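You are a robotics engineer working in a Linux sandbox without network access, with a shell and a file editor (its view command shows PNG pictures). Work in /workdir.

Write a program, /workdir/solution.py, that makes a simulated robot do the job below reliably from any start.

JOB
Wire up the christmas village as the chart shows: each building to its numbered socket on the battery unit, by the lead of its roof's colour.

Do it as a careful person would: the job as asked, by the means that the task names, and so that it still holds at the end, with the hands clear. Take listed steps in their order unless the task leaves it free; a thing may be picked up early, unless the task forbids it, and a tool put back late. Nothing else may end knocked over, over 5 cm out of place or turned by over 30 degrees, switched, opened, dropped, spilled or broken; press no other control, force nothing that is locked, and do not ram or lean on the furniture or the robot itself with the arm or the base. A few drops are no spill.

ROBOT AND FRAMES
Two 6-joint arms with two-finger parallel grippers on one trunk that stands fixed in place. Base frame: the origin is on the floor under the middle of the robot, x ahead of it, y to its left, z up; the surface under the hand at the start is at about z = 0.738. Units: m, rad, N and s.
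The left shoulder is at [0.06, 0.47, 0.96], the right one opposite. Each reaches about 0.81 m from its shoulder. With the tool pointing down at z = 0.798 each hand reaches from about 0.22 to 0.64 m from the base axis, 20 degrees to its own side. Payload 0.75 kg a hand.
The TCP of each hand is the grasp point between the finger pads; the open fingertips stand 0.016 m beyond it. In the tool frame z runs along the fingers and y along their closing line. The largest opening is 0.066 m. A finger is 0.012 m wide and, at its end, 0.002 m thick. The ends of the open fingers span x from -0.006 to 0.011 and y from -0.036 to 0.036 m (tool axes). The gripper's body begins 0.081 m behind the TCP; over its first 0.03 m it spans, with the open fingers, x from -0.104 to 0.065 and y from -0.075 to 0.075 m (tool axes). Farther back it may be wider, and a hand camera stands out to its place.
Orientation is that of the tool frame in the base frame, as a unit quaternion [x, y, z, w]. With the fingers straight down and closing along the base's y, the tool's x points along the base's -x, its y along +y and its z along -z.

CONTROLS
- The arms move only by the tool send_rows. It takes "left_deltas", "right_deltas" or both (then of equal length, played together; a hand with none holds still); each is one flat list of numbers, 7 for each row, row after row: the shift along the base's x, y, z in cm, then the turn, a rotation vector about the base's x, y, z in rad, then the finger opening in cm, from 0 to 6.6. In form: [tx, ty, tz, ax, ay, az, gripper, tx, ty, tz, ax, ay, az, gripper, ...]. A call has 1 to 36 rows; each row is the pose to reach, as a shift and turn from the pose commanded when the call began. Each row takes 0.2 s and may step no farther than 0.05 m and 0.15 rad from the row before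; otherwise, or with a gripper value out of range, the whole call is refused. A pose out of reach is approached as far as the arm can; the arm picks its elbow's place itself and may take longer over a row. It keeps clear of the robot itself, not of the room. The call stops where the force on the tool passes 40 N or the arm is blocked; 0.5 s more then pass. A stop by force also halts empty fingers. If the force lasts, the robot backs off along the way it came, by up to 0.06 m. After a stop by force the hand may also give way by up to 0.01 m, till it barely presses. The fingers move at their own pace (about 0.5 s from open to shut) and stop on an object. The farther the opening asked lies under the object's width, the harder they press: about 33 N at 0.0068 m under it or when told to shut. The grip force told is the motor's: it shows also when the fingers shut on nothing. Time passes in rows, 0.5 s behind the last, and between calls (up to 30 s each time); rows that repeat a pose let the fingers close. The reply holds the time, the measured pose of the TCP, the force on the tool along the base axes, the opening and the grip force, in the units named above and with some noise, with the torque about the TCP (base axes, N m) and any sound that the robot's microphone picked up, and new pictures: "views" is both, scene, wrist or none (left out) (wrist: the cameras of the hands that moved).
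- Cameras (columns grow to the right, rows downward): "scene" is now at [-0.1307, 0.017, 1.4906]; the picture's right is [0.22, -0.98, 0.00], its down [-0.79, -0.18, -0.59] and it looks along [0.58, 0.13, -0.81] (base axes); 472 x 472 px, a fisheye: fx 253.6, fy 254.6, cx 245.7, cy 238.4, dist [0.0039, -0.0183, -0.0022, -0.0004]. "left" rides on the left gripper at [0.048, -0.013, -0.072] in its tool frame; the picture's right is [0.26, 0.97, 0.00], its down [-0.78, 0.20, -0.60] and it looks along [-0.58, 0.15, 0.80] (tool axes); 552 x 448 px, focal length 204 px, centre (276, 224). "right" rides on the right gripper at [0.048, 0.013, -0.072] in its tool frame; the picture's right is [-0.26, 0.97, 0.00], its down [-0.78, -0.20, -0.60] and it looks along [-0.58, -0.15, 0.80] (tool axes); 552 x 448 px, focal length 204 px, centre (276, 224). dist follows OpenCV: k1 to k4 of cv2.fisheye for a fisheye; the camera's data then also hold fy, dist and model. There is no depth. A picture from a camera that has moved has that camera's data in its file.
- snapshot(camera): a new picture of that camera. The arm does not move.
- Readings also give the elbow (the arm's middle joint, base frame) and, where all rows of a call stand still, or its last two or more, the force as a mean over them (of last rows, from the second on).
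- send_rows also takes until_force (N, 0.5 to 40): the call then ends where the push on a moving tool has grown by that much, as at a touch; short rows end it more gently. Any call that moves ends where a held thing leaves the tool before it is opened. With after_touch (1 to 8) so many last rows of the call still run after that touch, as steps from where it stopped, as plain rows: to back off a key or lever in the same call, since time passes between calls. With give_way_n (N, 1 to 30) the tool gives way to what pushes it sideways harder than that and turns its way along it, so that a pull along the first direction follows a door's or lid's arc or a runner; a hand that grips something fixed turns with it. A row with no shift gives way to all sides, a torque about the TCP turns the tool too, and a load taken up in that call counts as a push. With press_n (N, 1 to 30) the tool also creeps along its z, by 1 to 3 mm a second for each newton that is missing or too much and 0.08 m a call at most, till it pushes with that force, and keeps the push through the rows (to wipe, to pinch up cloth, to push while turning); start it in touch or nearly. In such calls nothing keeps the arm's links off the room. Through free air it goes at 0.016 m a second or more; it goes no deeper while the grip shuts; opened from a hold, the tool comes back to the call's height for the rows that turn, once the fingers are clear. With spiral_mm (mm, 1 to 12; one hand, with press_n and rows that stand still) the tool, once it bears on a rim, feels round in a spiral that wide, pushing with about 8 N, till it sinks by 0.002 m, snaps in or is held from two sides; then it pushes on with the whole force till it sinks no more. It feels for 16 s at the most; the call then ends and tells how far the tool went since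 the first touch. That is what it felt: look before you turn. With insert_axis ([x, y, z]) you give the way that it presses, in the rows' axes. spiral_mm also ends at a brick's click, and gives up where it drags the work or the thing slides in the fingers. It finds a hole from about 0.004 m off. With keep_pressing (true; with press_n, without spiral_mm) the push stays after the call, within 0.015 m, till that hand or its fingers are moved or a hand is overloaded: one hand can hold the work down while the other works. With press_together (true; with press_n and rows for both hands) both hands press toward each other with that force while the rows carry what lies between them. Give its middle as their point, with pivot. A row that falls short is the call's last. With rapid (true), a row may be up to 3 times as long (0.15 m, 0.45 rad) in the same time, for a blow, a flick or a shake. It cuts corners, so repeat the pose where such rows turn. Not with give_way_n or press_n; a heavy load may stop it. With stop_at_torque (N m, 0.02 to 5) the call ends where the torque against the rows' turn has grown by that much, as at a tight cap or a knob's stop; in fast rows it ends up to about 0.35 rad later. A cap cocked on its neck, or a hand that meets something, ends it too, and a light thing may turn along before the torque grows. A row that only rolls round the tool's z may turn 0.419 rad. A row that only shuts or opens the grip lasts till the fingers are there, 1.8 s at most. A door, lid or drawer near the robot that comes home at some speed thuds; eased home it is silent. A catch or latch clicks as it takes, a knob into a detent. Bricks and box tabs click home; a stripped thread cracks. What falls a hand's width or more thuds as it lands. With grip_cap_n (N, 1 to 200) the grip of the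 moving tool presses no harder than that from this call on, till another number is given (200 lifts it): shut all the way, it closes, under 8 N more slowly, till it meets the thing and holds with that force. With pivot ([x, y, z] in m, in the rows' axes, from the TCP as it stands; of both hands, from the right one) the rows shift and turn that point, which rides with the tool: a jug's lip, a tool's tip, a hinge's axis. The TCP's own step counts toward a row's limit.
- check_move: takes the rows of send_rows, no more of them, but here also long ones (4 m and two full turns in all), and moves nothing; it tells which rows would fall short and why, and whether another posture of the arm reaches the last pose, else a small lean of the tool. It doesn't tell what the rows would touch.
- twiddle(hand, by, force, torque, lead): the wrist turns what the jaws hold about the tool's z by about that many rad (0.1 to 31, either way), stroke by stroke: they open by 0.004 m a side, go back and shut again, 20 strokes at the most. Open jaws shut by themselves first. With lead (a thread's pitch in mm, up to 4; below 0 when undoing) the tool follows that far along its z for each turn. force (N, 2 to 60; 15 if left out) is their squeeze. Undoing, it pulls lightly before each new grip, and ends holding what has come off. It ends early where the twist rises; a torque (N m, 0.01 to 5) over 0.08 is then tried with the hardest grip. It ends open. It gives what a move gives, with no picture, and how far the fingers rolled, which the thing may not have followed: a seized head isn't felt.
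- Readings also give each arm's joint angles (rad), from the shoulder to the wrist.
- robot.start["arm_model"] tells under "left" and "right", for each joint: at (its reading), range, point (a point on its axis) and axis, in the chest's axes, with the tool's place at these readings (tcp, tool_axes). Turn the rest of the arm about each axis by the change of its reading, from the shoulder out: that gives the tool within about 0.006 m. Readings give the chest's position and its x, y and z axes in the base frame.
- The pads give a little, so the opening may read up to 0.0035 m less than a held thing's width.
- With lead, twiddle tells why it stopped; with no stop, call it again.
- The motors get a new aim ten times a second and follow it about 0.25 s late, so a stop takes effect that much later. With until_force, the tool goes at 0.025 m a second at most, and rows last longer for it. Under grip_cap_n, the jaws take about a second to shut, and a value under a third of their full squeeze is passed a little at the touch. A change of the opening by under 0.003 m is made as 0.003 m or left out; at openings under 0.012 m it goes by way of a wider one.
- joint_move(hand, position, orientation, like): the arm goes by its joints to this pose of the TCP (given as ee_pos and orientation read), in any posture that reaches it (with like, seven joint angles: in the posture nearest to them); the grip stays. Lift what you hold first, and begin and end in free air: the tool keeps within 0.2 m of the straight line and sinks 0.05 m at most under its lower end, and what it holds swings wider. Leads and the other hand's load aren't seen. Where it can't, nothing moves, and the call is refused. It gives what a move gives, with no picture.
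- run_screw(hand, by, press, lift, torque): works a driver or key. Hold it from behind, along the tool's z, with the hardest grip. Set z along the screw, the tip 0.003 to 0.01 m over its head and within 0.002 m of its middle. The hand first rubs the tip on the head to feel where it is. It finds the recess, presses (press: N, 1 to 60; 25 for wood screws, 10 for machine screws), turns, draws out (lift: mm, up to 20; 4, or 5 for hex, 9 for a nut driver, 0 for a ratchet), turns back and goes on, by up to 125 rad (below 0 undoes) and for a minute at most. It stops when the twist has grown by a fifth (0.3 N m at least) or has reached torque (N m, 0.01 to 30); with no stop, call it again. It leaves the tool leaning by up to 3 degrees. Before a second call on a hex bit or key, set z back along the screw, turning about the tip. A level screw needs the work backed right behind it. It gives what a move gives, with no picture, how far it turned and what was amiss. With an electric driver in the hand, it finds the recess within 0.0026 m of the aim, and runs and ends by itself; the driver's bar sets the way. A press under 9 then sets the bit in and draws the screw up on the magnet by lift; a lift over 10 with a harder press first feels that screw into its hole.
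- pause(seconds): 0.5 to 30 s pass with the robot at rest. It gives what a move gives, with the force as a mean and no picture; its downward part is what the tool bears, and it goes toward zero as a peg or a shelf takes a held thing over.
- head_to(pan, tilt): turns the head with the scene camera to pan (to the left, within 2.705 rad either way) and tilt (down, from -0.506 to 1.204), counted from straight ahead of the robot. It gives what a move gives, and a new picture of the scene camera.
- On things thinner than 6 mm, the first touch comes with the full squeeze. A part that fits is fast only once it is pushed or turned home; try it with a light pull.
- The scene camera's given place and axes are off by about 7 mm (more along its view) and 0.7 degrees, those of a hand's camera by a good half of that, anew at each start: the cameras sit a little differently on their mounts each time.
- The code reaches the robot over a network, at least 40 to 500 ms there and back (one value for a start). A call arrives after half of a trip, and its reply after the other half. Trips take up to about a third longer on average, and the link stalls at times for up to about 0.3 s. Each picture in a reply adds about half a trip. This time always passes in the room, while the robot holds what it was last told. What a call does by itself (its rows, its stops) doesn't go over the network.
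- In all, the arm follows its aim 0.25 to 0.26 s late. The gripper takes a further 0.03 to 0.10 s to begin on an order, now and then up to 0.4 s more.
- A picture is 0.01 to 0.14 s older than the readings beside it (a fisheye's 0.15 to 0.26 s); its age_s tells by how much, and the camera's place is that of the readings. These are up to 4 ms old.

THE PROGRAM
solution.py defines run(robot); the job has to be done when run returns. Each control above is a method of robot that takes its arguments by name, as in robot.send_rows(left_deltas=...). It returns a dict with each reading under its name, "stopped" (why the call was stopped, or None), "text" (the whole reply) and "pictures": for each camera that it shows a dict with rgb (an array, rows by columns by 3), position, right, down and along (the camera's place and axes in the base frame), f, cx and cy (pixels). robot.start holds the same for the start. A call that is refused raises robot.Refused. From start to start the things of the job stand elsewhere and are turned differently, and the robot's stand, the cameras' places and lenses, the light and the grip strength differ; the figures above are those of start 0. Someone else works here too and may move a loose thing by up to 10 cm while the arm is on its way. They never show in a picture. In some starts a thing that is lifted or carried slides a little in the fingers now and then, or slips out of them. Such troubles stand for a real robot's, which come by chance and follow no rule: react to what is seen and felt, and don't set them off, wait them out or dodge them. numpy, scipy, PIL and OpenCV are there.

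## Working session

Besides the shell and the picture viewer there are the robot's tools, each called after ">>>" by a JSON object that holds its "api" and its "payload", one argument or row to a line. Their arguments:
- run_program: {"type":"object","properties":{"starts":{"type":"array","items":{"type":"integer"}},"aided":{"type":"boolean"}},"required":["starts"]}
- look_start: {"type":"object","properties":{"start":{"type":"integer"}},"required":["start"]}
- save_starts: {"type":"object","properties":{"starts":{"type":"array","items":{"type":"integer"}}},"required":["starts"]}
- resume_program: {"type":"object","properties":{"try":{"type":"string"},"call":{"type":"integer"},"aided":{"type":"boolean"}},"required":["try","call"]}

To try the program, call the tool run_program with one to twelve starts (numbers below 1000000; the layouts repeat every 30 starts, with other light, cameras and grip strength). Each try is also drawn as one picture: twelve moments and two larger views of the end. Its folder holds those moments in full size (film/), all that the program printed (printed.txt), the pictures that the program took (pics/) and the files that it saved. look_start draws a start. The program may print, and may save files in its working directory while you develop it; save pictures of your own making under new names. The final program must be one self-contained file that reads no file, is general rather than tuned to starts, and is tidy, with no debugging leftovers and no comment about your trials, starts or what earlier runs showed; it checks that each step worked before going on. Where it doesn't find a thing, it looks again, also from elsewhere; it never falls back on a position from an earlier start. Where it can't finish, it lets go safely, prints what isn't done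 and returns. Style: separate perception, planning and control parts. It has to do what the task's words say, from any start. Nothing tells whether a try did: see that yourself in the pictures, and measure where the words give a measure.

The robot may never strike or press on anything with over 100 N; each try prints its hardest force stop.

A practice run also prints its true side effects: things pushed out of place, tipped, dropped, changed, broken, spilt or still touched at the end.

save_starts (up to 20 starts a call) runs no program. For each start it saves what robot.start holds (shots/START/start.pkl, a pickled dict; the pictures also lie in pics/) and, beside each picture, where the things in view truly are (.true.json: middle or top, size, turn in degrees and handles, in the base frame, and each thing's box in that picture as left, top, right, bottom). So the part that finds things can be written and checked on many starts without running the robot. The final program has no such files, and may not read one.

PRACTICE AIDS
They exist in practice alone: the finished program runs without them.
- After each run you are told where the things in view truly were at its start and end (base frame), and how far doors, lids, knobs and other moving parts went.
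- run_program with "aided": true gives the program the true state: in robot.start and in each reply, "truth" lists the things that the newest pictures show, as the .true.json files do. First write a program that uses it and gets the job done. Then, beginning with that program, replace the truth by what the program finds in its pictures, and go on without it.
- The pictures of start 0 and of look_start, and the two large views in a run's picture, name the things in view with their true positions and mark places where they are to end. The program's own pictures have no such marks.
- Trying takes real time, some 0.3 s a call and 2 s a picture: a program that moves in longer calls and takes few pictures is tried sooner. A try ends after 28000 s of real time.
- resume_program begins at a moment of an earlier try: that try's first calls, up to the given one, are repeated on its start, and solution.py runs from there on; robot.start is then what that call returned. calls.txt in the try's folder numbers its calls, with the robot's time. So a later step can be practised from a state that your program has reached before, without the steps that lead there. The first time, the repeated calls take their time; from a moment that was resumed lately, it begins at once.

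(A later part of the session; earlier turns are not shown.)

```bash
cd /workdir && cat src/40_planning.py src/42_grasps.py
```

```text
# ----------------------------------------------------------------------------
# Planning: postures, routes and places to look from
# ----------------------------------------------------------------------------

JOINT_MARGIN = 0.1
MOST_STRETCH = 0.596
FOREARM_RADIUS = 0.045
GAZE = unit([0.0, -0.62, 1.0])              # in the camera's frame, into the part free of fingers


class Planner:
    """Chooses one arm's motions among the known obstacles. Postures are true joint angles."""

    def __init__(self, arm, village):
        self.arm, self.village, self.kinematics = arm, village, arm.kinematics

    def allowed(self, q, margin=JOINT_MARGIN):
        return q is not None and self.kinematics.margin(q - self.arm.calibration.offsets) > margin

    def postures(self, pose):
        return [q for q in self.kinematics.postures(pose) if self.allowed(q) and self.kinematics.stretch(pose) < MOST_STRETCH]

    def clearance(self, q, opening, blocks):
        """The least distance of the hand and the forearm from the obstacles."""
        tool, _, places = self.kinematics.chain(q)
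        hand, forearm = tool.to_world(hand_points(opening)), np.linspace(places[2], places[3], 10)
        points = np.vstack([hand, forearm])
        radii = np.r_[np.zeros(len(hand)), np.full(len(forearm), FOREARM_RADIUS)]
        lowest = (points[:, 2] - radii).min()
        return min([(block.distance(points) - radii).min() for block in blocks
                    if block.top > lowest - 0.05], default=0.05)

    def legs(self, start, goal, stray, depth=4):
        """Postures between which even joint motion keeps the TCP near the straight line."""
        forward = self.kinematics.forward
        middle = (forward(start).p + forward(goal).p) / 2
        off = forward((start + goal) / 2).p - middle
        if depth == 0 or (np.linalg.norm(off) < stray and off[2] > -0.03):
            return [goal]
        halfway = self.kinematics.placed(middle, (start + goal)[3:] / 2)
        return self.legs(start, halfway, stray, depth - 1) + self.legs(halfway, goal, stray, depth - 1)

    def route(self, goal, held):
        """A clear way from the present posture; with a plug in the hand it keeps near the straight line."""
        start, blocks, opening = self.arm.posture, self.village.blocks(), self.arm.opening
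        stray, room = (0.03, 0.04) if held else (0.1, 0.03)
        ends = [(self.kinematics.forward(q).p, q[3:]) for q in (start, goal)]
        wanted = min(room, *(self.clearance(q, opening, blocks) - 0.003 for q in (start, goal)))
        heights = max(place[2] for place, _ in ends) + np.array([-1, 0, 0.04, 0.08, 0.13, 0.2])
        best = (-np.inf, None)
        for height, share in product(heights, (1, 0.3)):
            stops = [start, *(self.kinematics.placed(np.r_[place[:2], height], wrist)
                              for place, wrist in ends if height > place[2] + 0.01), goal]
            path = [q for a, b in zip(stops, stops[1:]) for q in self.legs(a, b, stray * share)]
            swept = np.vstack([np.linspace(a, b, 2 + int(effort(a, b) / 0.12)) for a, b in zip([start] + path, path)])
            clearance = min(self.clearance(q, opening, blocks) for q in swept[1:])
            if not all(self.allowed(q, 0.02) for q in path):
                continue
            if clearance >= wanted:
                return path
            best = max(best, (clearance, path), key=lambda option: option[0])
        return best[1] if best[0] > min(0, wanted) else None

    def rest_posture(self):
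        """Fingers down, close before the shoulder: clear of the table, the other arm and the head's view."""
        place = self.kinematics.shoulder + [0.24, 0.03 * SIDE[self.arm.hand], 0.09]
        return self.kinematics.postures(Pose(place, frame_from(-UP, -heading(0))))[0]

    def viewpoints(self, points, directions, distances):
        """Postures from which the open hand's camera sees all the points."""
        target, blocks, mount = np.mean(points, 0), self.village.blocks(), self.arm.mount
        free, aimed = self.arm.free_pixels(WIDE_OPEN), frame_from(GAZE, np.array([1.0, 0, 0])).T
        found = []
        for direction, distance, spin in product(directions, distances, np.radians(np.arange(0, 360, 30))):
            axes = frame_from(direction, heading(0.1)) @ turn(UP * spin) @ aimed
            camera = Pose(target - direction * distance, axes)
            tool = camera * mount.inverse()
            pixels = self.arm.lens.pixels(camera.to_local(points)).astype(int)
            if tool.R[2, 2] > -0.15 or (pixels < 8).any() or (pixels >= self.arm.lens.size - 8).any():
                continue
            if free[pixels[:, 1], pixels[:, 0]].all() and self.in_front(tool):
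                found += [q for q in self.postures(tool) if self.clearance(q, WIDE_OPEN, blocks) > 0.02]
        return found

    def in_front(self, tool):
        """Whether the hand and wrist keep well away from the robot's own trunk and shoulder."""
        ends = np.array([tool.p, tool.p - tool.R[:, 2] * WRIST_TO_TCP]) - self.kinematics.shoulder
        return ends[:, 0].min() > 0.08 and np.linalg.norm(ends[:, :2], axis=1).min() > 0.2


def looking_down(azimuths, dips):
    """Directions of view for all pairs of these angles, given in degrees."""
    return [heading(a) * np.cos(d) - UP * np.sin(d) for a, d in product(np.radians(azimuths), np.radians(dips))]


def effort(a, b):
    """About how long it takes from one posture to another."""
    return float(np.linalg.norm((a - b) * [2, 2, 2, 1, 1, 1]))


def varied(postures, start, count):
    """Some postures that differ as much as can be, in an order that makes a short tour."""
    weighted = np.array(postures) * [3, 3, 3, 1, 1.5, 0.7]
    chosen = [int(np.argmin([effort(q, start) for q in postures]))]
    while len(chosen) < min(count, len(postures)):
        chosen.append(int(np.linalg.norm(weighted[:, None] - weighted[chosen], axis=-1).min(1).argmax()))
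    tour = [start] + [postures[i] for i in chosen]
    for _, (i, j) in product(range(4), combinations(range(1, len(tour) + 1), 2)):
        other = tour[:i] + tour[i:j][::-1] + tour[j:]
        if sum(map(effort, other, other[1:])) < sum(map(effort, tour, tour[1:])):
            tour = other
    return tour[1:]
# ----------------------------------------------------------------------------
# Planning: how to take a plug and how to put it in
# ----------------------------------------------------------------------------
# The fingers take a lying plug from behind, at a slant. Tipped by a right angle, the hand then
# holds it pin down, with the camera looking at pin and socket.

FINGERTIP = np.array([FINGER[0, 1], 0, FINGER[0, 0]])       # the edge that touches the table
DIPS = np.radians([48, 53, 57])
SKEWS = np.radians([0, 13, -13, 26, -26])
RELEASE_OPENING = 0.024
TETHER = 0.36                               # how far from its seated end a lead's other plug may be laid


@dataclass
class Grasp:
    """The fingers' slant below the level, and their turn against the plug, which shutting undoes."""
    dip: float
    skew: float = 0.0

    @property
    def opening(self):
        return 0.026 + 0.01 * abs(self.skew)

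    def held(self, colour):
        axis = np.array([np.sin(self.dip), 0, np.cos(self.dip)])
        return Plug(colour, FINGERTIP + PLUG_RADIUS * np.cross([0, 1, 0], axis) + 0.0005 * axis, axis)

    def pose(self, plug, back=0.0, up=0.0):
        along = heading(yaw_of(plug.axis) + self.skew)
        axes = frame_from(along * np.cos(self.dip) - UP * np.sin(self.dip), UP)
        return Pose(plug.middle - axes @ self.held(plug.colour).middle - back * along + up * UP, axes)

    def way(self, plug):
        return [self.pose(plug, 0.03, 0.055), self.pose(plug, 0, 0.018), self.pose(plug)]


@dataclass
class Insertion:
    """The direction in which the fingers lean while they put a plug in."""
    azimuth: float

    def pose(self, held, hole, back=0.0, up=0.0):
        """With the pin's tip so far before and over the hole."""
        along = heading(self.azimuth)
        axes = frame_from(-UP, along) @ frame_from(held.axis, UP).T
        return Pose(hole - back * along + up * UP - axes @ held.tip, axes)

    def way(self, held, hole):
        return [self.pose(held, hole, 0.04, 0.06), self.pose(held, hole, 0, 0.045),
                self.pose(held, hole, 0, BODY_HALF - PLUG_HALF)]


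@dataclass
class Option:
    """A grasp or an insertion, the posture in which it begins, and how poor a choice it is."""
    move: object
    posture: np.ndarray
    cost: float


class PlugPlanner(Planner):
    def rated(self, move, way, opening, blocks, cost):
        """The options for going along these poses in free space."""
        stretch = max(self.kinematics.stretch(pose) for pose in way)
        if stretch > MOST_STRETCH or not all(map(self.in_front, way)):
            return []
        options = []
        for first in self.postures(way[0]):
            path = [self.kinematics.nearest(pose, first) for pose in way]
            bend = min(q[4] * np.sign(first[4]) for q in path)
            if bend < 0.2 or not all(map(self.allowed, path)):
                continue
            clearance = min(self.clearance(q, opening, blocks) for q in path)
            if clearance > 0.001:
                shortfalls = np.array([0.01 - clearance, 0.45 - bend, stretch - 0.565, stretch - 0.585])
                options.append(Option(move, first, cost + np.maximum(shortfalls, 0) @ [500, 8, 40, 150]))
        return options

    def obstacles(self, place, give):
        """The obstacles, with the top at this place lowered, as the fingertips are meant to come near it."""
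        under = max((flat for flat in self.village.flats() if flat.covers(place)), key=lambda flat: flat.top)
        return [replace(block, top=block.top - give) if block.top == under.top and block.covers(place) else block
                for block in self.village.blocks()]

    def grasps(self, plug, dips=DIPS, skews=SKEWS):
        blocks = self.obstacles(plug.middle, 0.01) + [
            other.block() for other in self.village.loose
            if other.score and np.linalg.norm(other.middle - plug.middle) > 0.01]
        grasps = [Grasp(dip, skew) for dip, skew in product(dips, skews)]
        return [option for grasp in grasps for option in self.rated(
            grasp, grasp.way(plug), grasp.opening, blocks, 8 * (grasp.dip - DIPS[0]) + 5 * abs(grasp.skew))]

    def insertions(self, held, socket):
        blocks = self.obstacles(socket.p, 0.004)
        insertions = [Insertion(socket.yaw + aside) for aside in np.radians(np.arange(-90, 91, 6))]
        return [option for insertion in insertions for option in self.rated(
            insertion, insertion.way(held, socket.p), RELEASE_OPENING, blocks, (insertion.azimuth - socket.yaw)**2)]

    def grasps_for(self, plug, socket):
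        """The grasps after which this arm can put the plug into the socket, at the cost of both."""
        grasps = self.grasps(plug)
        after = {dip: self.insertions(Grasp(dip).held(plug.colour), socket) for dip in {g.move.dip for g in grasps}}
        return [replace(grasp, cost=grasp.cost + min(cost_from(grasp.posture, option) for option in after[grasp.move.dip]))
                for grasp in grasps if after[grasp.move.dip]]

    def reaches(self, colour, socket):
        return any(self.insertions(Grasp(dip).held(colour), socket) for dip in DIPS)

    def laying(self, colour, dip, taker):
        """A free place on the table for the held plug, where the other planner's arm (or this) can take it."""
        village, here = self.village, self.arm.pose.p
        anchors = [village.socket(end).p for end in village.seated if end.colour == colour]
        others = village.blocks()[1:] + [plug.block() for plug in village.loose if plug.score]
        places = [np.array([village.unit.p[0] + x, village.unit.p[1] + y, village.table + PLUG_RADIUS])
                  for x, y in product(np.arange(-0.12, 0.07, 0.02), np.arange(-0.3, 0.31, 0.03))]
        places = [place for place in places if all(block.distance(place) > 0.04 for block in others)
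                  and all(np.linalg.norm(place - anchor) < TETHER for anchor in anchors)]
        found = []
        for place in sorted(places, key=lambda place: np.linalg.norm(place - here)):
            for yaw in np.radians(np.arange(0, 360, 20)):
                plug = Plug(colour, place, heading(yaw), 1.0)
                taking = [option.cost for option in taker.grasps(plug, DIPS[:1], [0])]
                found += [(cost_from(self.arm.posture, option) + min(taking) + 10 * np.linalg.norm(place - here), plug, option)
                          for option in (self.grasps(plug, [dip], [0]) if taking else [])]
            if len(found) > 40:
                break
        return min(found, key=lambda entry: entry[0])[1:] if found else None


def cost_from(posture, option):
    return option.cost + 0.6 * effort(posture, option.posture)


def cheapest(options, posture):
    return min(options, key=lambda option: cost_from(posture, option), default=None)


def swung(pose, point, shift):
    """The tool's pose, turned about the wrist so that a point that rides with it shifts so in x and y."""
    wrist = pose.p - pose.R[:, 2] * WRIST_TO_TCP
    lever = point - wrist
    swing = turn(np.cross(lever, np.r_[shift, -lever[:2] @ shift / lever[2]]) / (lever @ lever))
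    return Pose(wrist + swing @ (pose.p - wrist), swing @ pose.R)


def working_order(village):
    """Buildings first, from the outside in, while the unit is still bare; then the sockets, so that
    a cord trails over as few empty ones as can be."""
    def aside(end):
        return village.socket(end).p[1] - village.unit.p[1]

    buildings = sorted((End(colour, False) for colour in village.buildings),
                       key=lambda end: (aside(end) < 0, -abs(aside(end))))
    sides = {End(end.colour, True): np.sign(aside(end)) for end in buildings}
    return buildings + sorted(sides, key=lambda end: round(-sides[end] * aside(end), 3))
```

```bash
cd /workdir && cat src/50_control.py src/55_handling.py
```

```text
# ----------------------------------------------------------------------------
# Control: one arm
# ----------------------------------------------------------------------------

class Setback(Exception):
    """A step did not work out; the job may try it another way."""


# By how much a joint's aim has to lead it: against the weight (per metre of lever), and against friction.
SAG = np.array([0, 0.041, 0.032, 0.075, 0.065, 0])
FRICTION = np.array([0.0042, -0.002, 0.008, 0.003, 0.003, 0.005])
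LOAD_FRICTION = np.array([0, 0.028, 0, 0.02, 0.02, 0])
ROW_SHIFT, ROW_TURN, ROWS_PER_CALL = 0.048, 0.145, 36


class Arm:
    """Moves one arm through true postures, and keeps track of what its motors aim at."""

    def __init__(self, robot, hand):
        self.robot, self.hand = robot, hand
        self.kinematics = Kinematics(hand, robot.start["arm_model"][hand], robot.start["chest position"])
        self.calibration = Calibration(self.kinematics)
        self.note(robot.start)
        picture = robot.start["pictures"][hand]
        self.lens, self.nominal_mount = Lens(picture), self.read.inverse() * camera_pose(picture)
        self.opening = WIDE_OPEN
        self.aim = self.read

    def note(self, reply):
        self.reply = reply
        self.angles = np.array(self.reading("joint angles"))[JOINTS]
        self.read = Pose(self.reading("ee_pos"), Rotation.from_quat(self.reading("orientation")).as_matrix())

    def reading(self, name):
        return self.reply[f"{self.hand}_{name}"]

    @property
    def posture(self):
        return self.angles + self.calibration.offsets

    @property
    def pose(self):
        return self.calibration.true(self.angles, self.read)

    @property
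    def mount(self):
        return self.nominal_mount * self.calibration.mount

    def free_pixels(self, opening):
        return self.lens.free_of_fingers(self.mount, opening)

    def look(self):
        picture = self.robot.snapshot(camera=self.hand)["pictures"][self.hand]
        return View(picture, self.calibration, self.angles, self.free_pixels(self.reading("grip_width")))

    def lag(self, angles):
        """The lead that holds each joint, and how much more it takes to move it."""
        tool = self.kinematics.forward(angles)
        levers = self.kinematics.jacobian(angles, tool.p - 0.1 * tool.R[:, 2])[2]
        return SAG * levers, FRICTION + LOAD_FRICTION * abs(levers)

    def send(self, aims, **options):
        """Play aims for the motors, split into rows and calls of allowed length."""
        rows = []
        for a, b in zip([self.aim] + aims, aims):
            steps = 1 + int(max(np.linalg.norm(b.p - a.p) / ROW_SHIFT,
                                np.linalg.norm(rotvec_of(b.R @ a.R.T)) / ROW_TURN))
            rows += [a.toward(b, (i + 1) / steps) for i in range(steps)]
        for first in range(0, len(rows), ROWS_PER_CALL):
            part = rows[first:first + ROWS_PER_CALL]
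            deltas = [[*100 * (row.p - self.aim.p), *rotvec_of(row.R @ self.aim.R.T), 100 * self.opening] for row in part]
            self.note(self.robot.send_rows(**{f"{self.hand}_deltas": np.round(deltas, 5).ravel().tolist()}, **options))
            self.aim = part[-1]
            self.check_arrival()

    def check_arrival(self):
        trouble = self.reply["stopped"] or next((key for key in self.reply if "out of reach" in key), None)
        if trouble:
            self.relax()
            raise Setback(f"the {self.hand} arm did not arrive: {trouble}")

    def relax(self):
        """After a stop or a push, the motors aim at where the arm stands."""
        self.aim = self.kinematics.forward(self.angles + self.lag(self.angles)[0])

    def travel(self, path):
        """Go by the joints from one posture to the next."""
        for posture in path:
            angles = posture - self.calibration.offsets
            sag, friction = self.lag(angles)
            angles = angles + sag + 0.8 * friction * np.sign(angles - self.angles)
            aim = self.kinematics.forward(angles)
            try:
                self.note(self.robot.joint_move(hand=self.hand, position=aim.p.tolist(),
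                                                orientation=Rotation.from_matrix(aim.R).as_quat().tolist(),
                                                like=np.insert(angles, 2, 0).tolist()))
            except self.robot.Refused as refusal:
                raise Setback(f"the {self.hand} arm can't go there: {refusal}") from None
            self.aim = aim
            self.check_arrival()
        self.note(self.robot.pause(seconds=0.5))

    def glide(self, goal, pace=0.012):
        """Go straight to a pose near by, at so many metres a row, leading each joint by what it lags."""
        start, nearest = self.pose, self.kinematics.nearest
        count = 1 + int(max(np.linalg.norm(goal.p - start.p) / pace, np.linalg.norm(rotvec_of(goal.R @ start.R.T)) / 0.07))
        path = [nearest(start.toward(goal, k / count), self.posture) for k in range(count + 1)]
        if any(q is None for q in path):
            raise Setback(f"it is out of the {self.hand} arm's reach")
        aimed, (sag, friction) = nearest(self.aim, self.angles), self.lag(self.angles)
        lead = np.zeros(6) if aimed is None else np.clip(aimed - self.angles - sag, -1.3 * friction, 1.3 * friction)
        moving = np.ptp(path, axis=0) > 0.0006
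        aims = []
        for before, q in zip(path, path[1:]):
            angles, direction = self.angles + q - path[0], np.sign(q - before)
            sag, friction = self.lag(angles)
            lead = np.where(moving, direction * np.maximum(friction, direction * lead), lead)
            aims.append(self.kinematics.forward(angles + sag + lead))
        self.send(aims + aims[-1:] * 2)
        NOTE("  glide", np.round((self.pose.p - goal.p) * 1e3, 1), np.round((path[-1] - path[0]) * 1e3), np.round((self.posture - path[-1]) * 1e3))

    def grip(self, opening):
        self.opening = opening
        self.send([self.aim] * 3)

    def press(self, force, rows, **options):
        """Push straight down; tells whether something was heard to snap."""
        self.send([self.aim] * rows, press_n=force, insert_axis=[0, 0, -1], **options)
        self.relax()
        return "snap" in str(self.reply.get("heard"))

    def holds_plug(self):
        return self.opening == 0 and abs(self.reading("grip_width") - 0.0108) < 0.002
# ----------------------------------------------------------------------------
# Control: one hand at work
# ----------------------------------------------------------------------------

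class Hand:
    """Looks at things with one arm, takes plugs, lays them down and plugs them in."""

    def __init__(self, arm, village):
        self.arm, self.village = arm, village
        self.planner = PlugPlanner(arm, village)
        self.held = None
        self.parked = False

    def go(self, posture):
        path = self.planner.route(posture, self.held)
        if path is None:
            raise Setback(f"there is no clear way for the {self.arm.hand} arm")
        self.parked = False
        self.arm.travel(path)
        NOTE(" go", self.arm.hand, len(path), np.round(np.degrees(posture)))

    def park(self):
        if not self.parked:
            self.go(self.planner.rest_posture())
            self.parked = True

    def look_at(self, points, directions, distances):
        """A view of all these points, or None."""
        postures = self.planner.viewpoints(points, directions, distances)
        if not postures:
            return None
        self.go(min(postures, key=lambda q: effort(q, self.arm.posture)))
        if self.arm.opening != WIDE_OPEN:
            self.arm.grip(WIDE_OPEN)
        return self.arm.look()

    def pick(self, plug, option):
        arm, grasp = self.arm, option.move
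        NOTE("PICK", arm.hand, plug, np.degrees([grasp.dip, grasp.skew]), option.cost)
        arm.grip(grasp.opening)
        self.go(option.posture)
        for up in (0.018, -0.005):
            view = arm.look()
            found = refind_plug(view, plug)
            KEEP("pick", view, plug=plug, found=found)
            if found is None or angle_between(found.axis, plug.axis) > 0.4:
                raise Setback(f"the {plug.colour} plug is not where it was seen")
            NOTE("  refound", np.round((found.middle - plug.middle) * 1e3, 1), round(np.degrees(angle_between(found.axis, plug.axis)), 1), round(found.score, 2))
            plug = found
            arm.glide(grasp.pose(plug, 0, up), 0.012 if up > 0 else 0.005)
        arm.grip(0)
        NOTE("  shut", arm.reading("grip_width"), arm.reading("finger_force"), np.round((arm.pose.p - grasp.pose(plug).p) * 1e3, 1))
        if not arm.holds_plug():
            KEEP("miss", arm.look(), plug=plug)
            raise Setback(f"the fingers did not get the {plug.colour} plug alone")
        self.held = grasp.held(plug.colour)
        arm.glide(grasp.way(plug)[0])
        self.check_grip([arm.look()])

    def check_grip(self, views):
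        if not self.arm.holds_plug():
            KEEP("lost", views[-1])
            raise Setback(f"the {self.held.colour} plug slipped")
        self.held = held_plug(views, self.arm.mount, self.held)
        NOTE("  held", np.round(self.held.middle * 1e3, 1), round(np.degrees(np.arctan2(self.held.axis[0], self.held.axis[2])), 1), round(self.held.score, 2))
        KEEP("held", views[-1], held=self.held, pose=self.arm.pose)

    def lay(self, taker):
        """Put the held plug down where that hand can take it."""
        arm = self.arm
        dip = np.clip(np.arctan2(self.held.axis[0], self.held.axis[2]), DIPS[0], DIPS[-1])
        laying = self.planner.laying(self.held.colour, dip, taker.planner)
        if laying is None:
            raise Setback("there is no room to lay the plug down")
        plug, option = laying
        NOTE("LAY", arm.hand, plug)
        self.go(option.posture)
        arm.glide(option.move.pose(plug, 0, 0.018))
        arm.glide(option.move.pose(plug), 0.005)
        self.village.loose.append(plug)
        self.let_go()

    def let_go(self):
        arm = self.arm
        arm.grip(RELEASE_OPENING)
        self.held = None
        arm.glide(arm.pose.shifted(0.025 * UP - 0.05 * arm.pose.R[:, 2]))

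    def plug_in(self, end):
        arm, socket = self.arm, self.village.socket(end)
        option = cheapest(self.planner.insertions(self.held, socket), arm.posture)
        if option is None:
            raise Setback(f"the {arm.hand} hand can't bring the plug to its socket")
        insertion = option.move
        NOTE("INSERT", end, socket.p, round(np.degrees(insertion.azimuth)), option.cost)
        self.go(option.posture)
        hole = self.close_in(insertion, socket.p)
        self.enter(insertion, hole)
        self.push_home(hole)
        self.let_go()
        self.village.seated.add(end)
        KEEP("seated", arm.look(), hole=hole, end=end)

    def close_in(self, insertion, hole):
        """Bring the pin over the hole, looking at both on the way; gives the hole's place."""
        arm, views, rays, level = self.arm, [], [], hole[2]
        for up in (0.045, 0.012, 0.004):
            views.append(arm.look())
            self.check_grip(views[-1:])
            seen = sight_hole(views[-1], hole, 0.007 if rays else 0.014)
            KEEP("hole", views[-1], hole=hole, seen=seen)
            if seen is not None:
                rays.append((views[-1].camera.p, seen))
                NOTE("  hole", np.round((seen - hole) * 1e3, 1), np.round(crossing(rays, level) * 1e3, 1))
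                hole = crossing(rays, level)
            elif not rays and len(views) > 1:
                raise Setback("the socket is not to be seen")
            arm.glide(insertion.pose(self.held, hole, 0, up), 0.012 if up > 0.01 else 0.004)
        return hole

    def tip_from(self, hole):
        return self.arm.pose.to_world(self.held.tip) - hole

    def enter(self, insertion, hole):
        arm = self.arm
        for _ in range(3):
            off = self.tip_from(hole)
            NOTE("  off", np.round(off * 1e3, 1))
            if np.hypot(*off[:2]) < 0.0006:
                break
            arm.glide(swung(arm.pose, hole + off, -off[:2]))
        arm.glide(arm.pose.shifted(-self.tip_from(hole) - 0.009 * UP), 0.002)
        NOTE("  entered", np.round(self.tip_from(hole) * 1e3, 1), arm.reading("contact_force"))
        KEEP("entered", arm.look(), hole=hole, held=self.held, pose=arm.pose)
        if self.tip_from(hole)[2] > -0.004:
            snapped = arm.press(12, 1, spiral_mm=5)
            NOTE("  spiral", snapped, np.round(self.tip_from(hole) * 1e3, 1), [f"{k} {v}" for k, v in arm.reply.items() if k.startswith("the ")])
            KEEP("spiral", arm.look(), hole=hole, held=self.held, pose=arm.pose)

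    def push_home(self, hole):
        arm = self.arm
        for force in (12, 16, 20, 24, 28):
            snapped = arm.press(force, 10)
            NOTE("  press", force, snapped, np.round(self.tip_from(hole) * 1e3, 1), arm.reading("contact_force"))
            if snapped:
                break
        self.check_grip([arm.look()])
        NOTE("  home", np.round(self.tip_from(hole) * 1e3, 1))
        if not snapped and self.tip_from(hole)[2] > -0.008:
            raise Setback("the plug did not go home")
```

```bash
cd /workdir && cat src/58_survey.py src/60_job.py dev/tail.py dev/build.sh
```

```text
# ----------------------------------------------------------------------------
# Control: looking round
# ----------------------------------------------------------------------------

def spread_about(middle, half_x, half_y, half_z=0.0):
    return middle + np.array(list(product((-1, 0, 1), repeat=3))) * [half_x, half_y, half_z]


class Survey:
    """Takes the cameras to the things and keeps the picture of the village up to date."""

    def __init__(self, robot, hands, village):
        self.robot, self.hands, self.village = robot, hands, village
        self.sightings, self.buildings_seen = [], []

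    def use(self, hand):
        """Only one arm is over the table at a time."""
        for other in self.hands.values():
            if other is not hand:
                other.park()
        return hand

    def look_at(self, points, directions, distances, hand=None):
        """A view of the points by this hand, else by the nearer one if it can; None if there is none."""
        nearer_first = sorted(self.hands.values(), key=lambda hand: -SIDE[hand.arm.hand] * points[:, 1].mean()
                              - (0 if hand.parked else 0.1))
        for hand in [hand] if hand else nearer_first:
            try:
                view = self.use(hand).look_at(points, directions, distances)
            except Setback as setback:
                NOTE("look failed", setback)
                continue
            if view:
                return view
        return None

    def first_look(self):
        village = self.village
        self.find_unit()
        for name in ("right", "left"):
            hand = self.use(self.hands[name])
            self.calibrate(hand)
            for aside in (0.36, 0.2, 0.02):
                self.look_for_buildings(village.unit.p + [0.15, SIDE[name] * aside, 0], hand)
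        for ahead, aside in product((0.2, 0.1, 0.28), (0.44, 0.28, 0.1, -0.1, -0.28, -0.44)):
            if len({seen.colour for seen in self.buildings_seen}) < len(COLOURS):
                self.look_for_buildings(village.unit.p + [ahead, aside, 0])
        marks = self.fit()
        for colour in {seen.colour for seen in self.buildings_seen}:
            yaw = np.median([seen.frame.yaw for seen in self.buildings_seen if seen.colour == colour])
            village.buildings[colour] = Pose.level(marks[colour], yaw)
        if not village.buildings:
            raise Setback("no building was found")
        self.read_chart()
        NOTE("survey", village.table, village.unit.p, {c: f.p for c, f in village.buildings.items()}, village.chart)

    def find_unit(self):
        self.use(None)
        for pan, tilt in ((0.0, 0.9), (0.4, 0.8), (-0.4, 0.8)):
            self.robot.head_to(pan=pan, tilt=tilt)
            view = View(self.robot.snapshot(camera="scene")["pictures"]["scene"])
            KEEP("scene", view)
            self.village.unit = find_unit_roughly(view, self.village.table)
            if self.village.unit:
                return
        raise Setback("the battery unit was not found")

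    def calibrate(self, hand):
        """Look at the unit's markings from many sides, to learn the errors of an arm and its camera."""
        corners = self.village.unit.to_world(list(product((-0.05, 0.02), np.linspace(-0.125, 0.125, 6), [0])))
        sightings = []
        for distances in ((0.17, 0.22, 0.28), (0.25, 0.32)):
            postures = hand.planner.viewpoints(corners, looking_down(range(0, 360, 30), (42, 58, 75)), distances)
            for posture in varied(postures, hand.arm.posture, 11):
                try:
                    hand.go(posture)
                except Setback as setback:
                    NOTE("cal failed", setback)
                    continue
                view = hand.arm.look()
                KEEP("cal", view)
                sightings += filter(None, [sight_unit(view, self.village.unit)])
            if len(sightings) >= 7:
                break
        if len(sightings) < 4:
            raise Setback(f"the {hand.arm.hand} camera can't make out the battery unit")
        self.sightings += sightings
        self.fit()

    def fit(self):
        self.village.table, marks, misfits = adjust(self.sightings, self.village.table)
        NOTE("fit", len(misfits), np.percentile(misfits, [50, 90, 100]))
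        self.village.unit = unit_from_marks(marks)
        return marks

    def look_for_buildings(self, place, hand=None):
        place = np.r_[place[:2], self.village.table + BASE_HEIGHT]
        view = self.look_at(spread_about(place + [0.01, 0, 0.03], 0.07, 0.15, 0.03),
                            looking_down((-30, -15, 0, 15, 30), (50, 60)), (0.28, 0.33), hand)
        if view is None:
            return
        KEEP("houses", view)
        found = [seen for seen in find_buildings(view, place, 0.15, 0.3)
                 if np.linalg.norm(seen.frame.p - view.camera.p) < 0.45]
        if found:
            self.buildings_seen += found
            self.sightings.append(Sighting(view, [seen.colour for seen in found], BASE_HEIGHT,
                                           np.array([seen.frame.p for seen in found])))
            view.calibration.white = np.median([seen.white for seen in self.buildings_seen
                                                if seen.view.calibration is view.calibration], 0)

    def read_chart(self):
        village = self.village
        middle = np.mean([frame.p for frame in village.buildings.values()], 0) + [0.24, 0, 0.13]
        for aside, up in product((0, 0.15, -0.15), (0, 0.06)):
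            view = self.look_at(spread_about(middle + [0, aside, up], 0.02, 0.2, 0.12),
                                looking_down((-20, 0, 20), (30, 38)), (0.42, 0.48))
            KEEP("chart", view)
            village.chart = view and read_chart(view, middle + [0, aside, 0])
            if village.chart:
                return
        raise Setback("the chart could not be read")

    def look_for_plugs(self, place):
        """Look down on a place; plugs that should show there and don't are marked as gone."""
        village = self.village
        view = self.look_at(spread_about(np.r_[place[:2], village.table], 0.05, 0.05),
                            looking_down(range(0, 360, 60), (75,)) + [-UP], (0.21, 0.26))
        if view is None:
            return []
        found = find_plugs(view, village)
        KEEP("leads", view, found=found)
        NOTE(" plugs at", place[:2], [(plug.colour, round(plug.score, 2)) for plug in found])
        for plug in village.loose:
            if in_plain_sight(view, plug.middle):
                plug.score = 0.0
        village.loose = found + [plug for plug in village.loose if not any(
            other.colour == plug.colour and (not plug.score or np.linalg.norm(other.middle - plug.middle) < 0.025)
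            for other in found)]
        return found

    def find_lead(self, colour):
        """The loose plugs of a colour: looked for where they last were, then all over the table."""
        village = self.village
        known = sorted((plug for plug in village.loose if plug.colour == colour), key=lambda plug: -plug.score)
        side = np.sign(village.buildings[colour].p[1] - village.unit.p[1])
        likely = known[0].middle if known else village.unit.p + [-0.06, 0.18 * side, 0]
        grid = [village.unit.p + [x, y, 0] for x, y in product((-0.13, 0.03, 0.13), np.arange(-0.45, 0.46, 0.15))]
        for place in [plug.middle for plug in known[:2]] + sorted(grid, key=lambda place: np.linalg.norm(place - likely)):
            plugs = [plug for plug in self.look_for_plugs(place) if plug.colour == colour]
            if plugs:
                return plugs
        raise Setback(f"no loose {colour} plug was found")
# ----------------------------------------------------------------------------
# The job
# ----------------------------------------------------------------------------

class Job:
    def __init__(self, robot):
        self.village = Village()
        self.arms = {name: Arm(robot, name) for name in SIDE}
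        self.hands = {name: Hand(arm, self.village) for name, arm in self.arms.items()}
        self.survey = Survey(robot, self.hands, self.village)

    def run(self):
        self.survey.first_look()
        for _ in range(2):
            for end in working_order(self.village):
                for _ in range(2):
                    if end not in self.village.seated:
                        self.attempt(end)
        self.survey.use(None)
        KEEP("scene", View(self.survey.robot.snapshot(camera="scene")["pictures"]["scene"]))
        print("seated", len(self.village.seated))

    def attempt(self, end):
        try:
            self.connect(end)
        except Setback as setback:
            print(f"{end}: {setback}")
            NOTE("SETBACK", end, setback)
            for hand in self.hands.values():
                self.recover(hand)
        KEEP("scene", View(self.survey.robot.snapshot(camera="scene")["pictures"]["scene"]))

    def recover(self, hand):
        try:
            if hand.held and hand.arm.holds_plug():
                hand.arm.glide(hand.arm.pose.shifted(0.04 * UP), 0.006)
                hand.lay(hand)
            elif not hand.parked:
                hand.let_go()
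        except Setback as setback:
            NOTE("RECOVERY FAILED", setback)

    def connect(self, end):
        socket = self.village.socket(end)
        plugs = self.survey.find_lead(end.colour)
        if not self.take(plugs, lambda planner, plug: planner.grasps_for(plug, socket)):
            taker = next((hand for hand in self.hands.values() if hand.planner.reaches(end.colour, socket)), None)
            if taker is None or not self.take(plugs, PlugPlanner.grasps):
                raise Setback("the plug or its socket is out of reach")
            self.holder().lay(taker)
            if not self.take(self.survey.find_lead(end.colour), lambda planner, plug: planner.grasps_for(plug, socket)):
                raise Setback("the plug is out of reach")
        self.holder().plug_in(end)

    def holder(self):
        return next(hand for hand in self.hands.values() if hand.held)

    def take(self, plugs, grasps):
        choices = [(option.cost - 3 * plug.score, hand, plug, option) for hand in self.hands.values()
                   for plug in plugs for option in grasps(hand.planner, plug)]
        if choices:
            _, hand, plug, option = min(choices, key=lambda choice: choice[0])
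            plug.score = 0.0
            self.survey.use(hand).pick(plug, option)
        return bool(choices)


def run(robot):
    Job(robot).run()


# ---- development wrapper ----
import pickle, time, traceback
np.set_printoptions(linewidth=200, suppress=True, precision=4)
cv2.setNumThreads(1)
_LOG, _KEPT, _OUT = [], [], open("notes.txt", "w")
_JOB = []


def NOTE(*a):
    r = _LOG[-1][2]
    print(f"[{len(_LOG) - 1} {r.get('time_s')}]", *a, file=_OUT, flush=True)


def KEEP(kind, view=None, **more):
    job = _JOB[0]
    hand = [h for h, a in job.arms.items() if view is not None and a.calibration is view.calibration]
    _KEPT.append(dict(kind=kind, call=len(_LOG) - 1, hand=hand[0] if hand else "scene",
                      cal={h: a.calibration.values.copy() for h, a in job.arms.items()}, village=_plain(job.village), **_plain(more)))


def _plain(x):
    if isinstance(x, dict):
    if isinstance(x, set):
    if isinstance(x, (list, tuple)):
        return type(x)(_plain(v) for v in x)
    if type(x).__name__ in ("View", "Arm", "Patch"):
        return None
    if hasattr(x, "__dict__") and not isinstance(x, np.ndarray):
        return {"__class__": type(x).__name__, **_plain(vars(x))}
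    return x


class _Spy:
    def __init__(self, robot):
        self._robot, self.start, self.Refused = robot, robot.start, robot.Refused
        _LOG.append(("start", {}, robot.start))

    def __getattr__(self, name):
        def call(**k):
            r = getattr(self._robot, name)(**k)
            _LOG.append((name, k, r))
            if _JOB:
                r["_aim"] = {h: (a.aim.p, a.aim.R) for h, a in _JOB[0].arms.items()}
            return r
        return call


_run, _init = run, Job.__init__


def _spy_init(self, robot):
    _init(self, robot)
    _JOB.append(self)


Job.__init__ = _spy_init


def run(robot):
    t0, c0 = time.time(), time.process_time()
    try:
        _run(_Spy(robot))
    except Exception:
        NOTE("CRASH", traceback.format_exc())
        print("CRASH", traceback.format_exc()[-600:])
    finally:
        NOTE("real", round(time.time() - t0), "cpu", round(time.process_time() - c0))
        pickle.dump((_LOG, _KEPT), open("log.pkl", "wb"))
#!/bin/bash
# build.sh [final]
cd /workdir
python3 - "$@" <<'P'
import glob,sys,re
s="\n\n".join(open(f).read() for f in sorted(glob.glob('src/*.py')))
if 'final' in sys.argv:
    s="".join(l for l in s.splitlines(True) if not re.match(r'\s*(NOTE|KEEP)\(',l))
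else: s+=open('dev/tail.py').read()
compile(s,'solution.py','exec');open('solution.py','w').write(s);print(len(s.splitlines()),'lines')
P
```

```bash
cd /workdir && cat src/30_cameras.py src/32_unit.py src/35_sockets.py dev/S.py
```

```text
# ----------------------------------------------------------------------------
# Perception: pictures and calibration
# ----------------------------------------------------------------------------

def tint(rgb):
    """Colours on a scale on which a change of hue counts for more than light and shade."""
    level = np.log(rgb + 15)
    return level - 0.55 * level.mean(-1, keepdims=True)


def hue(rgb):
    red, green, blue = np.moveaxis(np.asarray(rgb), -1, 0)
    return np.arctan2(np.sqrt(3) * (green - blue), 2 * red - green - blue)


def colour_name(ratio):
    """The lead colour that is nearest in hue to a colour, given in shares of white."""
    return min(COLOURS, key=lambda name: abs(wrap(hue(ratio) - hue(COLOURS[name]))))


def coloured(ratio, name):
    """Which of these colours, given in shares of white, are of a lead's colour."""
    return ((abs(wrap(hue(ratio) - hue(COLOURS[name]))) < np.radians(25 if name in ("green", "purple") else 12))
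            & (np.ptp(ratio, axis=-1) > 0.5 * np.ptp(COLOURS[name])))


class Calibration:
    """How far an arm's joints and its camera's mount are off from what is read."""
    SPREAD = np.array([0.03, 0.015, 0.015, 0.06, 0.06, 0.06] + [0.004] * 3 + [0.007] * 3)

    def __init__(self, kinematics):
        self.kinematics = kinematics
        self.values = np.zeros(12)
        self.white = np.full(3, 200.0)

    @property
    def offsets(self):
        return self.values[:6]

    @property
    def mount(self):
        return Pose(self.values[6:9], turn(self.values[9:]))

    def true(self, angles, read):
        """Where a frame on the hand is that is read so at these joint readings."""
        forward = self.kinematics.forward
        return forward(angles + self.offsets) * forward(angles).inverse() * read


class Lens:
    def __init__(self, picture):
        self.size = np.array(picture["rgb"].shape[1::-1])
        self.focal = np.array([picture["f"], picture.get("fy", picture["f"])])
        self.centre = np.array([picture["cx"], picture["cy"]]) - 0.5
        self.fisheye = picture["dist"] if picture.get("model") == "fisheye" else None

    def pixels(self, local):
        if self.fisheye is None:
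            return self.centre + self.focal * local[..., :2] / np.maximum(local[..., 2:], 1e-3)
        off = np.maximum(np.linalg.norm(local[..., :2], axis=-1, keepdims=True), 1e-9)
        angle = np.arctan2(off, local[..., 2:])
        bent = angle * np.polyval([*self.fisheye[::-1], 1], angle**2)
        return self.centre + self.focal * local[..., :2] * bent / off

    def free_of_fingers(self, mount, opening, margin=0.002):
        """A mask of the pixels that the fingers leave free."""
        mask = np.ones(self.size[::-1], np.uint8)
        for side in (1, -1):
            sections = finger_sections(opening, side) + margin * np.array([1, -1, 1, -side, side])
            for k in range(len(sections) - 1):
                local = mount.to_local(outline_points(sections[k:k + 2], 0.01))
                pixels = self.pixels(local[local[:, 2] > 0.003])
                cv2.fillConvexPoly(mask, cv2.convexHull(pixels.astype(np.int32)), 0)
        return mask


def camera_pose(picture):
    axes = np.column_stack([picture["right"], picture["down"], picture["along"]])
    return Pose(picture["position"], Rotation.from_matrix(axes).as_matrix())


class View:
    """A picture and where it was taken from; a hand's view follows that hand's calibration."""

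    def __init__(self, picture, calibration=None, angles=None, free=None):
        self.rgb = picture["rgb"].astype(np.float32)
        self.lens = Lens(picture)
        self.read = camera_pose(picture)
        self.calibration, self.angles = calibration, angles
        self.free = np.ones(self.rgb.shape[:2], np.uint8) if free is None else free

    @property
    def camera(self):
        if self.calibration is None:
            return self.read
        return self.calibration.true(self.angles, self.read) * self.calibration.mount

    @property
    def white(self):
        return self.calibration.white

    @cached_property
    def tint(self):
        return tint(self.rgb)

    def shows(self, points):
        return sample(self.free, self.pixels(points).reshape(1, -1, 2), cv2.BORDER_CONSTANT).all()

    def pixels(self, points):
        return self.lens.pixels(self.camera.to_local(points))


def sample(image, pixels, border=cv2.BORDER_REPLICATE):
    """The image's values at a two-dimensional array of pixels."""
    return cv2.remap(image, np.clip(pixels, -9, 9999).astype(np.float32), None, cv2.INTER_LINEAR, borderMode=border)


class Patch:
    """A view laid flat onto a plane: rows run along the plane's x, columns along its y."""

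    def __init__(self, view, plane, half_x, half_y, cell):
        self.plane, self.cell = plane, cell
        self.middle = np.round(np.array([half_x, half_y]) / cell).astype(int)
        self.points = self.place(np.moveaxis(np.indices(2 * self.middle + 1), 0, -1))
        pixels = view.pixels(self.points)
        self.rgb = sample(view.rgb, pixels)
        self.seen = sample(view.free, pixels, cv2.BORDER_CONSTANT) > 0

    def place(self, cells):
        return self.plane.p + (np.asarray(cells) - self.middle) * self.cell @ self.plane.R[:, :2].T

    def cells(self, points):
        return self.plane.to_local(points)[..., :2] / self.cell + self.middle

    def stencil(self, radius, yaw=0.0):
        """The x and y of a square of cells about its middle, in axes turned by yaw."""
        n = int(np.ceil(radius / self.cell))
        x, y = np.mgrid[-n:n + 1, -n:n + 1] * self.cell
        return x * np.cos(yaw) + y * np.sin(yaw), y * np.cos(yaw) - x * np.sin(yaw)


def likeness(image, pattern):
    """The normalised correlation of a pattern with an image, at each of the image's cells."""
    padded = np.pad(image, [(n // 2, n // 2) for n in pattern.shape], mode="edge")
    return cv2.matchTemplate(padded.astype(np.float32), pattern.astype(np.float32), cv2.TM_CCOEFF_NORMED)


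def mean_over(image, shape):
    """The image's mean over a shape that is laid on each cell."""
    return cv2.filter2D(image.astype(np.float32), -1, (shape / shape.sum()).astype(np.float32),
                        borderType=cv2.BORDER_REPLICATE)


def peaks(score, least, apart):
    """The cells of the local maxima, best first."""
    highest = cv2.dilate(score, np.ones((2 * apart + 1,) * 2, np.uint8))
    cells = np.argwhere((score >= highest) & (score > least))
    return cells[np.argsort(-score[tuple(cells.T)])]


@dataclass
class Sighting:
    """Where a view shows some named marks that lie at one height over the table."""
    view: View
    names: list
    height: float
    places: np.ndarray

    def __post_init__(self):
        self.pixels = self.view.pixels(self.places)


def adjust(sightings, table):
    """Fit calibrations, table height and marks to all sightings; the calibrations are updated.

    Returns the table's height, the marks' places by name, and each sighting's misfit in pixels.
    """
    calibrations = list(dict.fromkeys(s.view.calibration for s in sightings))
    marks = {name: np.r_[place[:2], s.height] for s in sightings for name, place in zip(s.names, s.places)}
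    rows = [[list(marks).index(name) for name in s.names] for s in sightings]
    first, count = np.array(list(marks.values())), 12 * len(calibrations)

    def apply(x):
        for calibration, values in zip(calibrations, x[:count].reshape(-1, 12)):
            calibration.values = values * Calibration.SPREAD
        return first + np.c_[x[count + 1:].reshape(-1, 2) * 0.01, np.full(len(first), table + x[count] * 0.01)]

    def misfits(x):
        places = apply(x)
        return [(s.view.pixels(places[row]) - s.pixels).ravel() for s, row in zip(sightings, rows)]

    start = np.concatenate([c.values / Calibration.SPREAD for c in calibrations] + [np.zeros(1 + 2 * len(first))])
    best = least_squares(lambda x: np.concatenate(misfits(x) + [x[:count + 1]]), start,
                         loss="soft_l1", f_scale=1.0, xtol=1e-5, ftol=1e-5).x
    return (table + best[count] * 0.01, dict(zip(marks, apply(best))),
            np.array([np.sqrt(np.mean(m**2)) for m in misfits(best)]))
# ----------------------------------------------------------------------------
# Perception: the battery unit
# ----------------------------------------------------------------------------

def find_unit_roughly(view, table):
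    """The dark green box with white marks, in a view of the whole table."""
    patch = Patch(view, Pose([0.45, 0, table + UNIT_HEIGHT]), 0.4, 0.6, 0.004)
    red, green, _ = np.moveaxis(patch.rgb, -1, 0)
    greenish = np.clip((green - red) / (green + red + 20), -0.15, 0.1)
    pale = patch.rgb.min(-1)
    ground = cv2.morphologyEx(pale, cv2.MORPH_OPEN, np.ones((7, 7), np.uint8))
    marked = (pale - ground) / (pale + ground + 20)
    best = (0.2, None)
    for yaw in np.radians(np.arange(-88, 92, 4)):
        x, y = patch.stencil(0.16, yaw)
        inside = (abs(x + 0.005) < 0.04) & (abs(y) < 0.125)
        around = (abs(x + 0.012) < 0.07) & (abs(y) < 0.15) & ~inside
        marks = (abs(x + 0.014) < 0.024) & (abs(y) < 0.11) & (np.cos(2 * np.pi * y / SOCKET_PITCH) < -0.3)
        score = (mean_over(greenish, inside) - mean_over(greenish, around)
                 + mean_over(marked, marks) - mean_over(marked, inside & ~marks))
        if score.max() > best[0]:
            best = (score.max(), Pose.level(patch.place(np.unravel_index(score.argmax(), score.shape)), yaw))
    return best[1]


def find_rings(patch):
    """The places of the white rings round empty sockets."""
    radius = np.hypot(*patch.stencil(RING_RADIUS + 0.003))
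    ring = cv2.GaussianBlur(((radius > HOLE_RADIUS) & (radius < RING_RADIUS)).astype(np.float32), (0, 0), 1)
    pale = patch.rgb.min(-1)
    contrast = mean_over(pale, ring) / (mean_over(pale, radius < HOLE_RADIUS) + 5)
    score = likeness(pale, ring) * patch.seen * (contrast > 1.15)
    return patch.place(peaks(score, 0.55, int(0.012 / patch.cell))[:20])


def white_middle(view, frame, half_x, half_y):
    """The middle of the white mark that lies in a window, or None if it isn't wholly there."""
    patch = Patch(view, frame, half_x, half_y, 0.0004)
    pale = patch.rgb.min(-1)
    rim = np.ones(pale.shape, bool)
    rim[2:-2, 2:-2] = False
    terms = np.dstack([*np.indices(pale.shape), np.ones(pale.shape)])
    lift = pale - terms @ np.linalg.lstsq(terms[rim], pale[rim], rcond=None)[0]
    top = np.percentile(lift, 97)
    weight = np.clip(lift / max(top, 1) - 0.35, 0, 0.3)
    if top < 20 or not patch.seen.all() or weight[rim].mean() > 0.004:
        return None
    return np.tensordot(weight / weight.sum(), patch.points, 2)


def sight_unit(view, rough):
    """The rings and digits of the whole, empty battery unit, looked for about a rough pose."""
    rings = find_rings(Patch(view, rough, 0.12, 0.22, 0.001))
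    for ends in combinations(rings, 2):
        first, last = sorted(ends, key=lambda p: -rough.to_local(p)[1])
        scale = np.linalg.norm(first - last) / ((SOCKETS - 1) * SOCKET_PITCH)
        gaps = np.linalg.norm(np.linspace(first, last, SOCKETS)[:, None] - rings, axis=-1)
        if not 0.8 < scale < 1.25 or gaps.min(1).max() > 0.006:
            continue
        yaw = yaw_of(first - last) - np.pi / 2
        found = {}
        for number, ring in enumerate(rings[gaps.argmin(1)], 1):
            digit = ring + heading(yaw) * DIGIT_OFFSET * scale
            found["ring", number] = white_middle(view, Pose.level(ring, yaw), 0.0125 * scale, 0.014 * scale)
            found["digit", number] = white_middle(view, Pose.level(digit, yaw), 0.0145 * scale, 0.015 * scale)
        found = {name: place for name, place in found.items() if place is not None}
        if len(found) >= SOCKETS:
            return Sighting(view, list(found), UNIT_HEIGHT, np.array(list(found.values())))
    return None


def unit_from_marks(marks):
    rings = np.array([marks["ring", number] for number in range(1, SOCKETS + 1)])
    return Pose.level(rings.mean(0), yaw_of(socket_places()[:, 1] @ rings) - np.pi / 2)
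# ----------------------------------------------------------------------------
# Perception: a socket from close by
# ----------------------------------------------------------------------------

def sight_hole(view, place, within):
    """The middle of the empty socket that lies within this distance of a place, or None."""
    holes = find_holes(Patch(view, Pose(place), within + 0.012, within + 0.012, 0.0007))
    holes = [hole for hole in holes if np.linalg.norm(hole - place) < within]
    return dark_middle(view, holes[0]) if holes else None


def crossing(rays, height):
    """The place where lines of sight (eye, place seen) meet, given its height roughly."""
    rows, values = [0.08 * UP[None]], [[0.08 * height]]
    for eye, seen in rays:
        along = unit(seen - eye)
        rows.append((np.eye(3) - np.outer(along, along)) * 0.1 / np.linalg.norm(seen - eye))
        values.append(rows[-1] @ eye)
    return np.linalg.lstsq(np.vstack(rows), np.concatenate(values), rcond=None)[0]
"""load src/*.py as one namespace"""
import glob,pickle,json,time,sys,os
for _f in sorted(glob.glob('/workdir/src/*.py')): exec(compile(open(_f).read(),_f,'exec'))
np.set_printoptions(linewidth=200,suppress=True,precision=2)
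def show(ims,cols,name='a'):
    ims=[np.clip(i if i.ndim==3 else np.dstack([i]*3),0,255).astype(np.uint8) for i in ims]
    H=max(i.shape[0] for i in ims)+2;W=max(i.shape[1] for i in ims)+2;M=np.zeros((-(-len(ims)//cols)*H,cols*W,3),np.uint8)
    for k,i in enumerate(ims): M[k//cols*H:k//cols*H+i.shape[0],k%cols*W:k%cols*W+i.shape[1]]=i
    cv2.imwrite(f'/workdir/dev/v/{name}.png',M[...,::-1])
def label(im,t,c=(0,255,255)):
    im=np.ascontiguousarray(np.clip(im,0,255).astype(np.uint8));cv2.putText(im,str(t),(3,13),0,.45,c,1,cv2.LINE_AA);return im
def revive(x):
    if isinstance(x,dict):
        d={k:revive(v) for k,v in x.items() if k!='__class__'}
        if '__class__' in x:
            o=object.__new__(globals()[x['__class__']]);o.__dict__.update(d);return o
        return d
    if isinstance(x,(list,tuple)): return type(x)(revive(v) for v in x)
    return x
class Run:
    def __init__(s,name):
        if not os.path.isdir(name): name=sorted(glob.glob(f'/workdir/runs/{name}'))[-1]
        s.name=name;s.log,s.kept=pickle.load(open(name+'/log.pkl','rb'));s.kept=[revive(k) for k in s.kept];s0=s.log[0][2]
        s.kin={h:Kinematics(h,s0['arm_model'][h],s0['chest position']) for h in SIDE}
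        s.mount={h:s.rpose(s0,h).inverse()*camera_pose(s0['pictures'][h]) for h in SIDE}
    def rpose(s,r,h): return Pose(r[h+'_ee_pos'],Rotation.from_quat(r[h+'_orientation']).as_matrix())
    def reply(s,i):
        while 'left_ee_pos' not in s.log[i][2]: i-=1
        return s.log[i][2]
    def cal(s,h,k=None):
        c=Calibration(s.kin[h]);c.values=(k or s.kept[-1])['cal'][h].copy();return c
    def view(s,k,cal=None):
        h=k['hand'];i=k['call']
        while h not in (s.log[i][2].get('pictures') or {}): i-=1
        p=s.log[i][2]['pictures'][h]
        if h=='scene': return View(p)
        r=s.reply(i);c=cal[h] if cal else s.cal(h,k)
        return View(p,c,np.array(r[h+'_joint angles'])[JOINTS],Lens(p).free_of_fingers(s.mount[h]*c.mount,r[h+'_grip_width']))
    def of(s,*kinds): return [k for k in s.kept if k['kind'] in kinds]
    def truth(s,i0=0,i1=None):
        T={}
        for n,k,r in s.log[i0:i1]:
            for t in r.get('truth') or []:
                if 'plug' in t['name']:
                    L=T.setdefault(t['name'],[]);L[:]=[u for u in L if np.linalg.norm(np.subtract(u['centre'],t['centre']))>.008][-1:]+[t]
                else: T[t['name']]=t
        return T
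def db(*kinds):
    L=pickle.load(open('/workdir/dev/lay.pkl','rb'))
    for e in pickle.load(open('/workdir/dev/db.pkl','rb')):
        if e['kind'] in kinds: yield dict(e,view=View(e['pic'],free=e['free']),lay=L[e['s']])
if os.path.exists('/workdir/dev/v/a.png'): os.remove('/workdir/dev/v/a.png')
```

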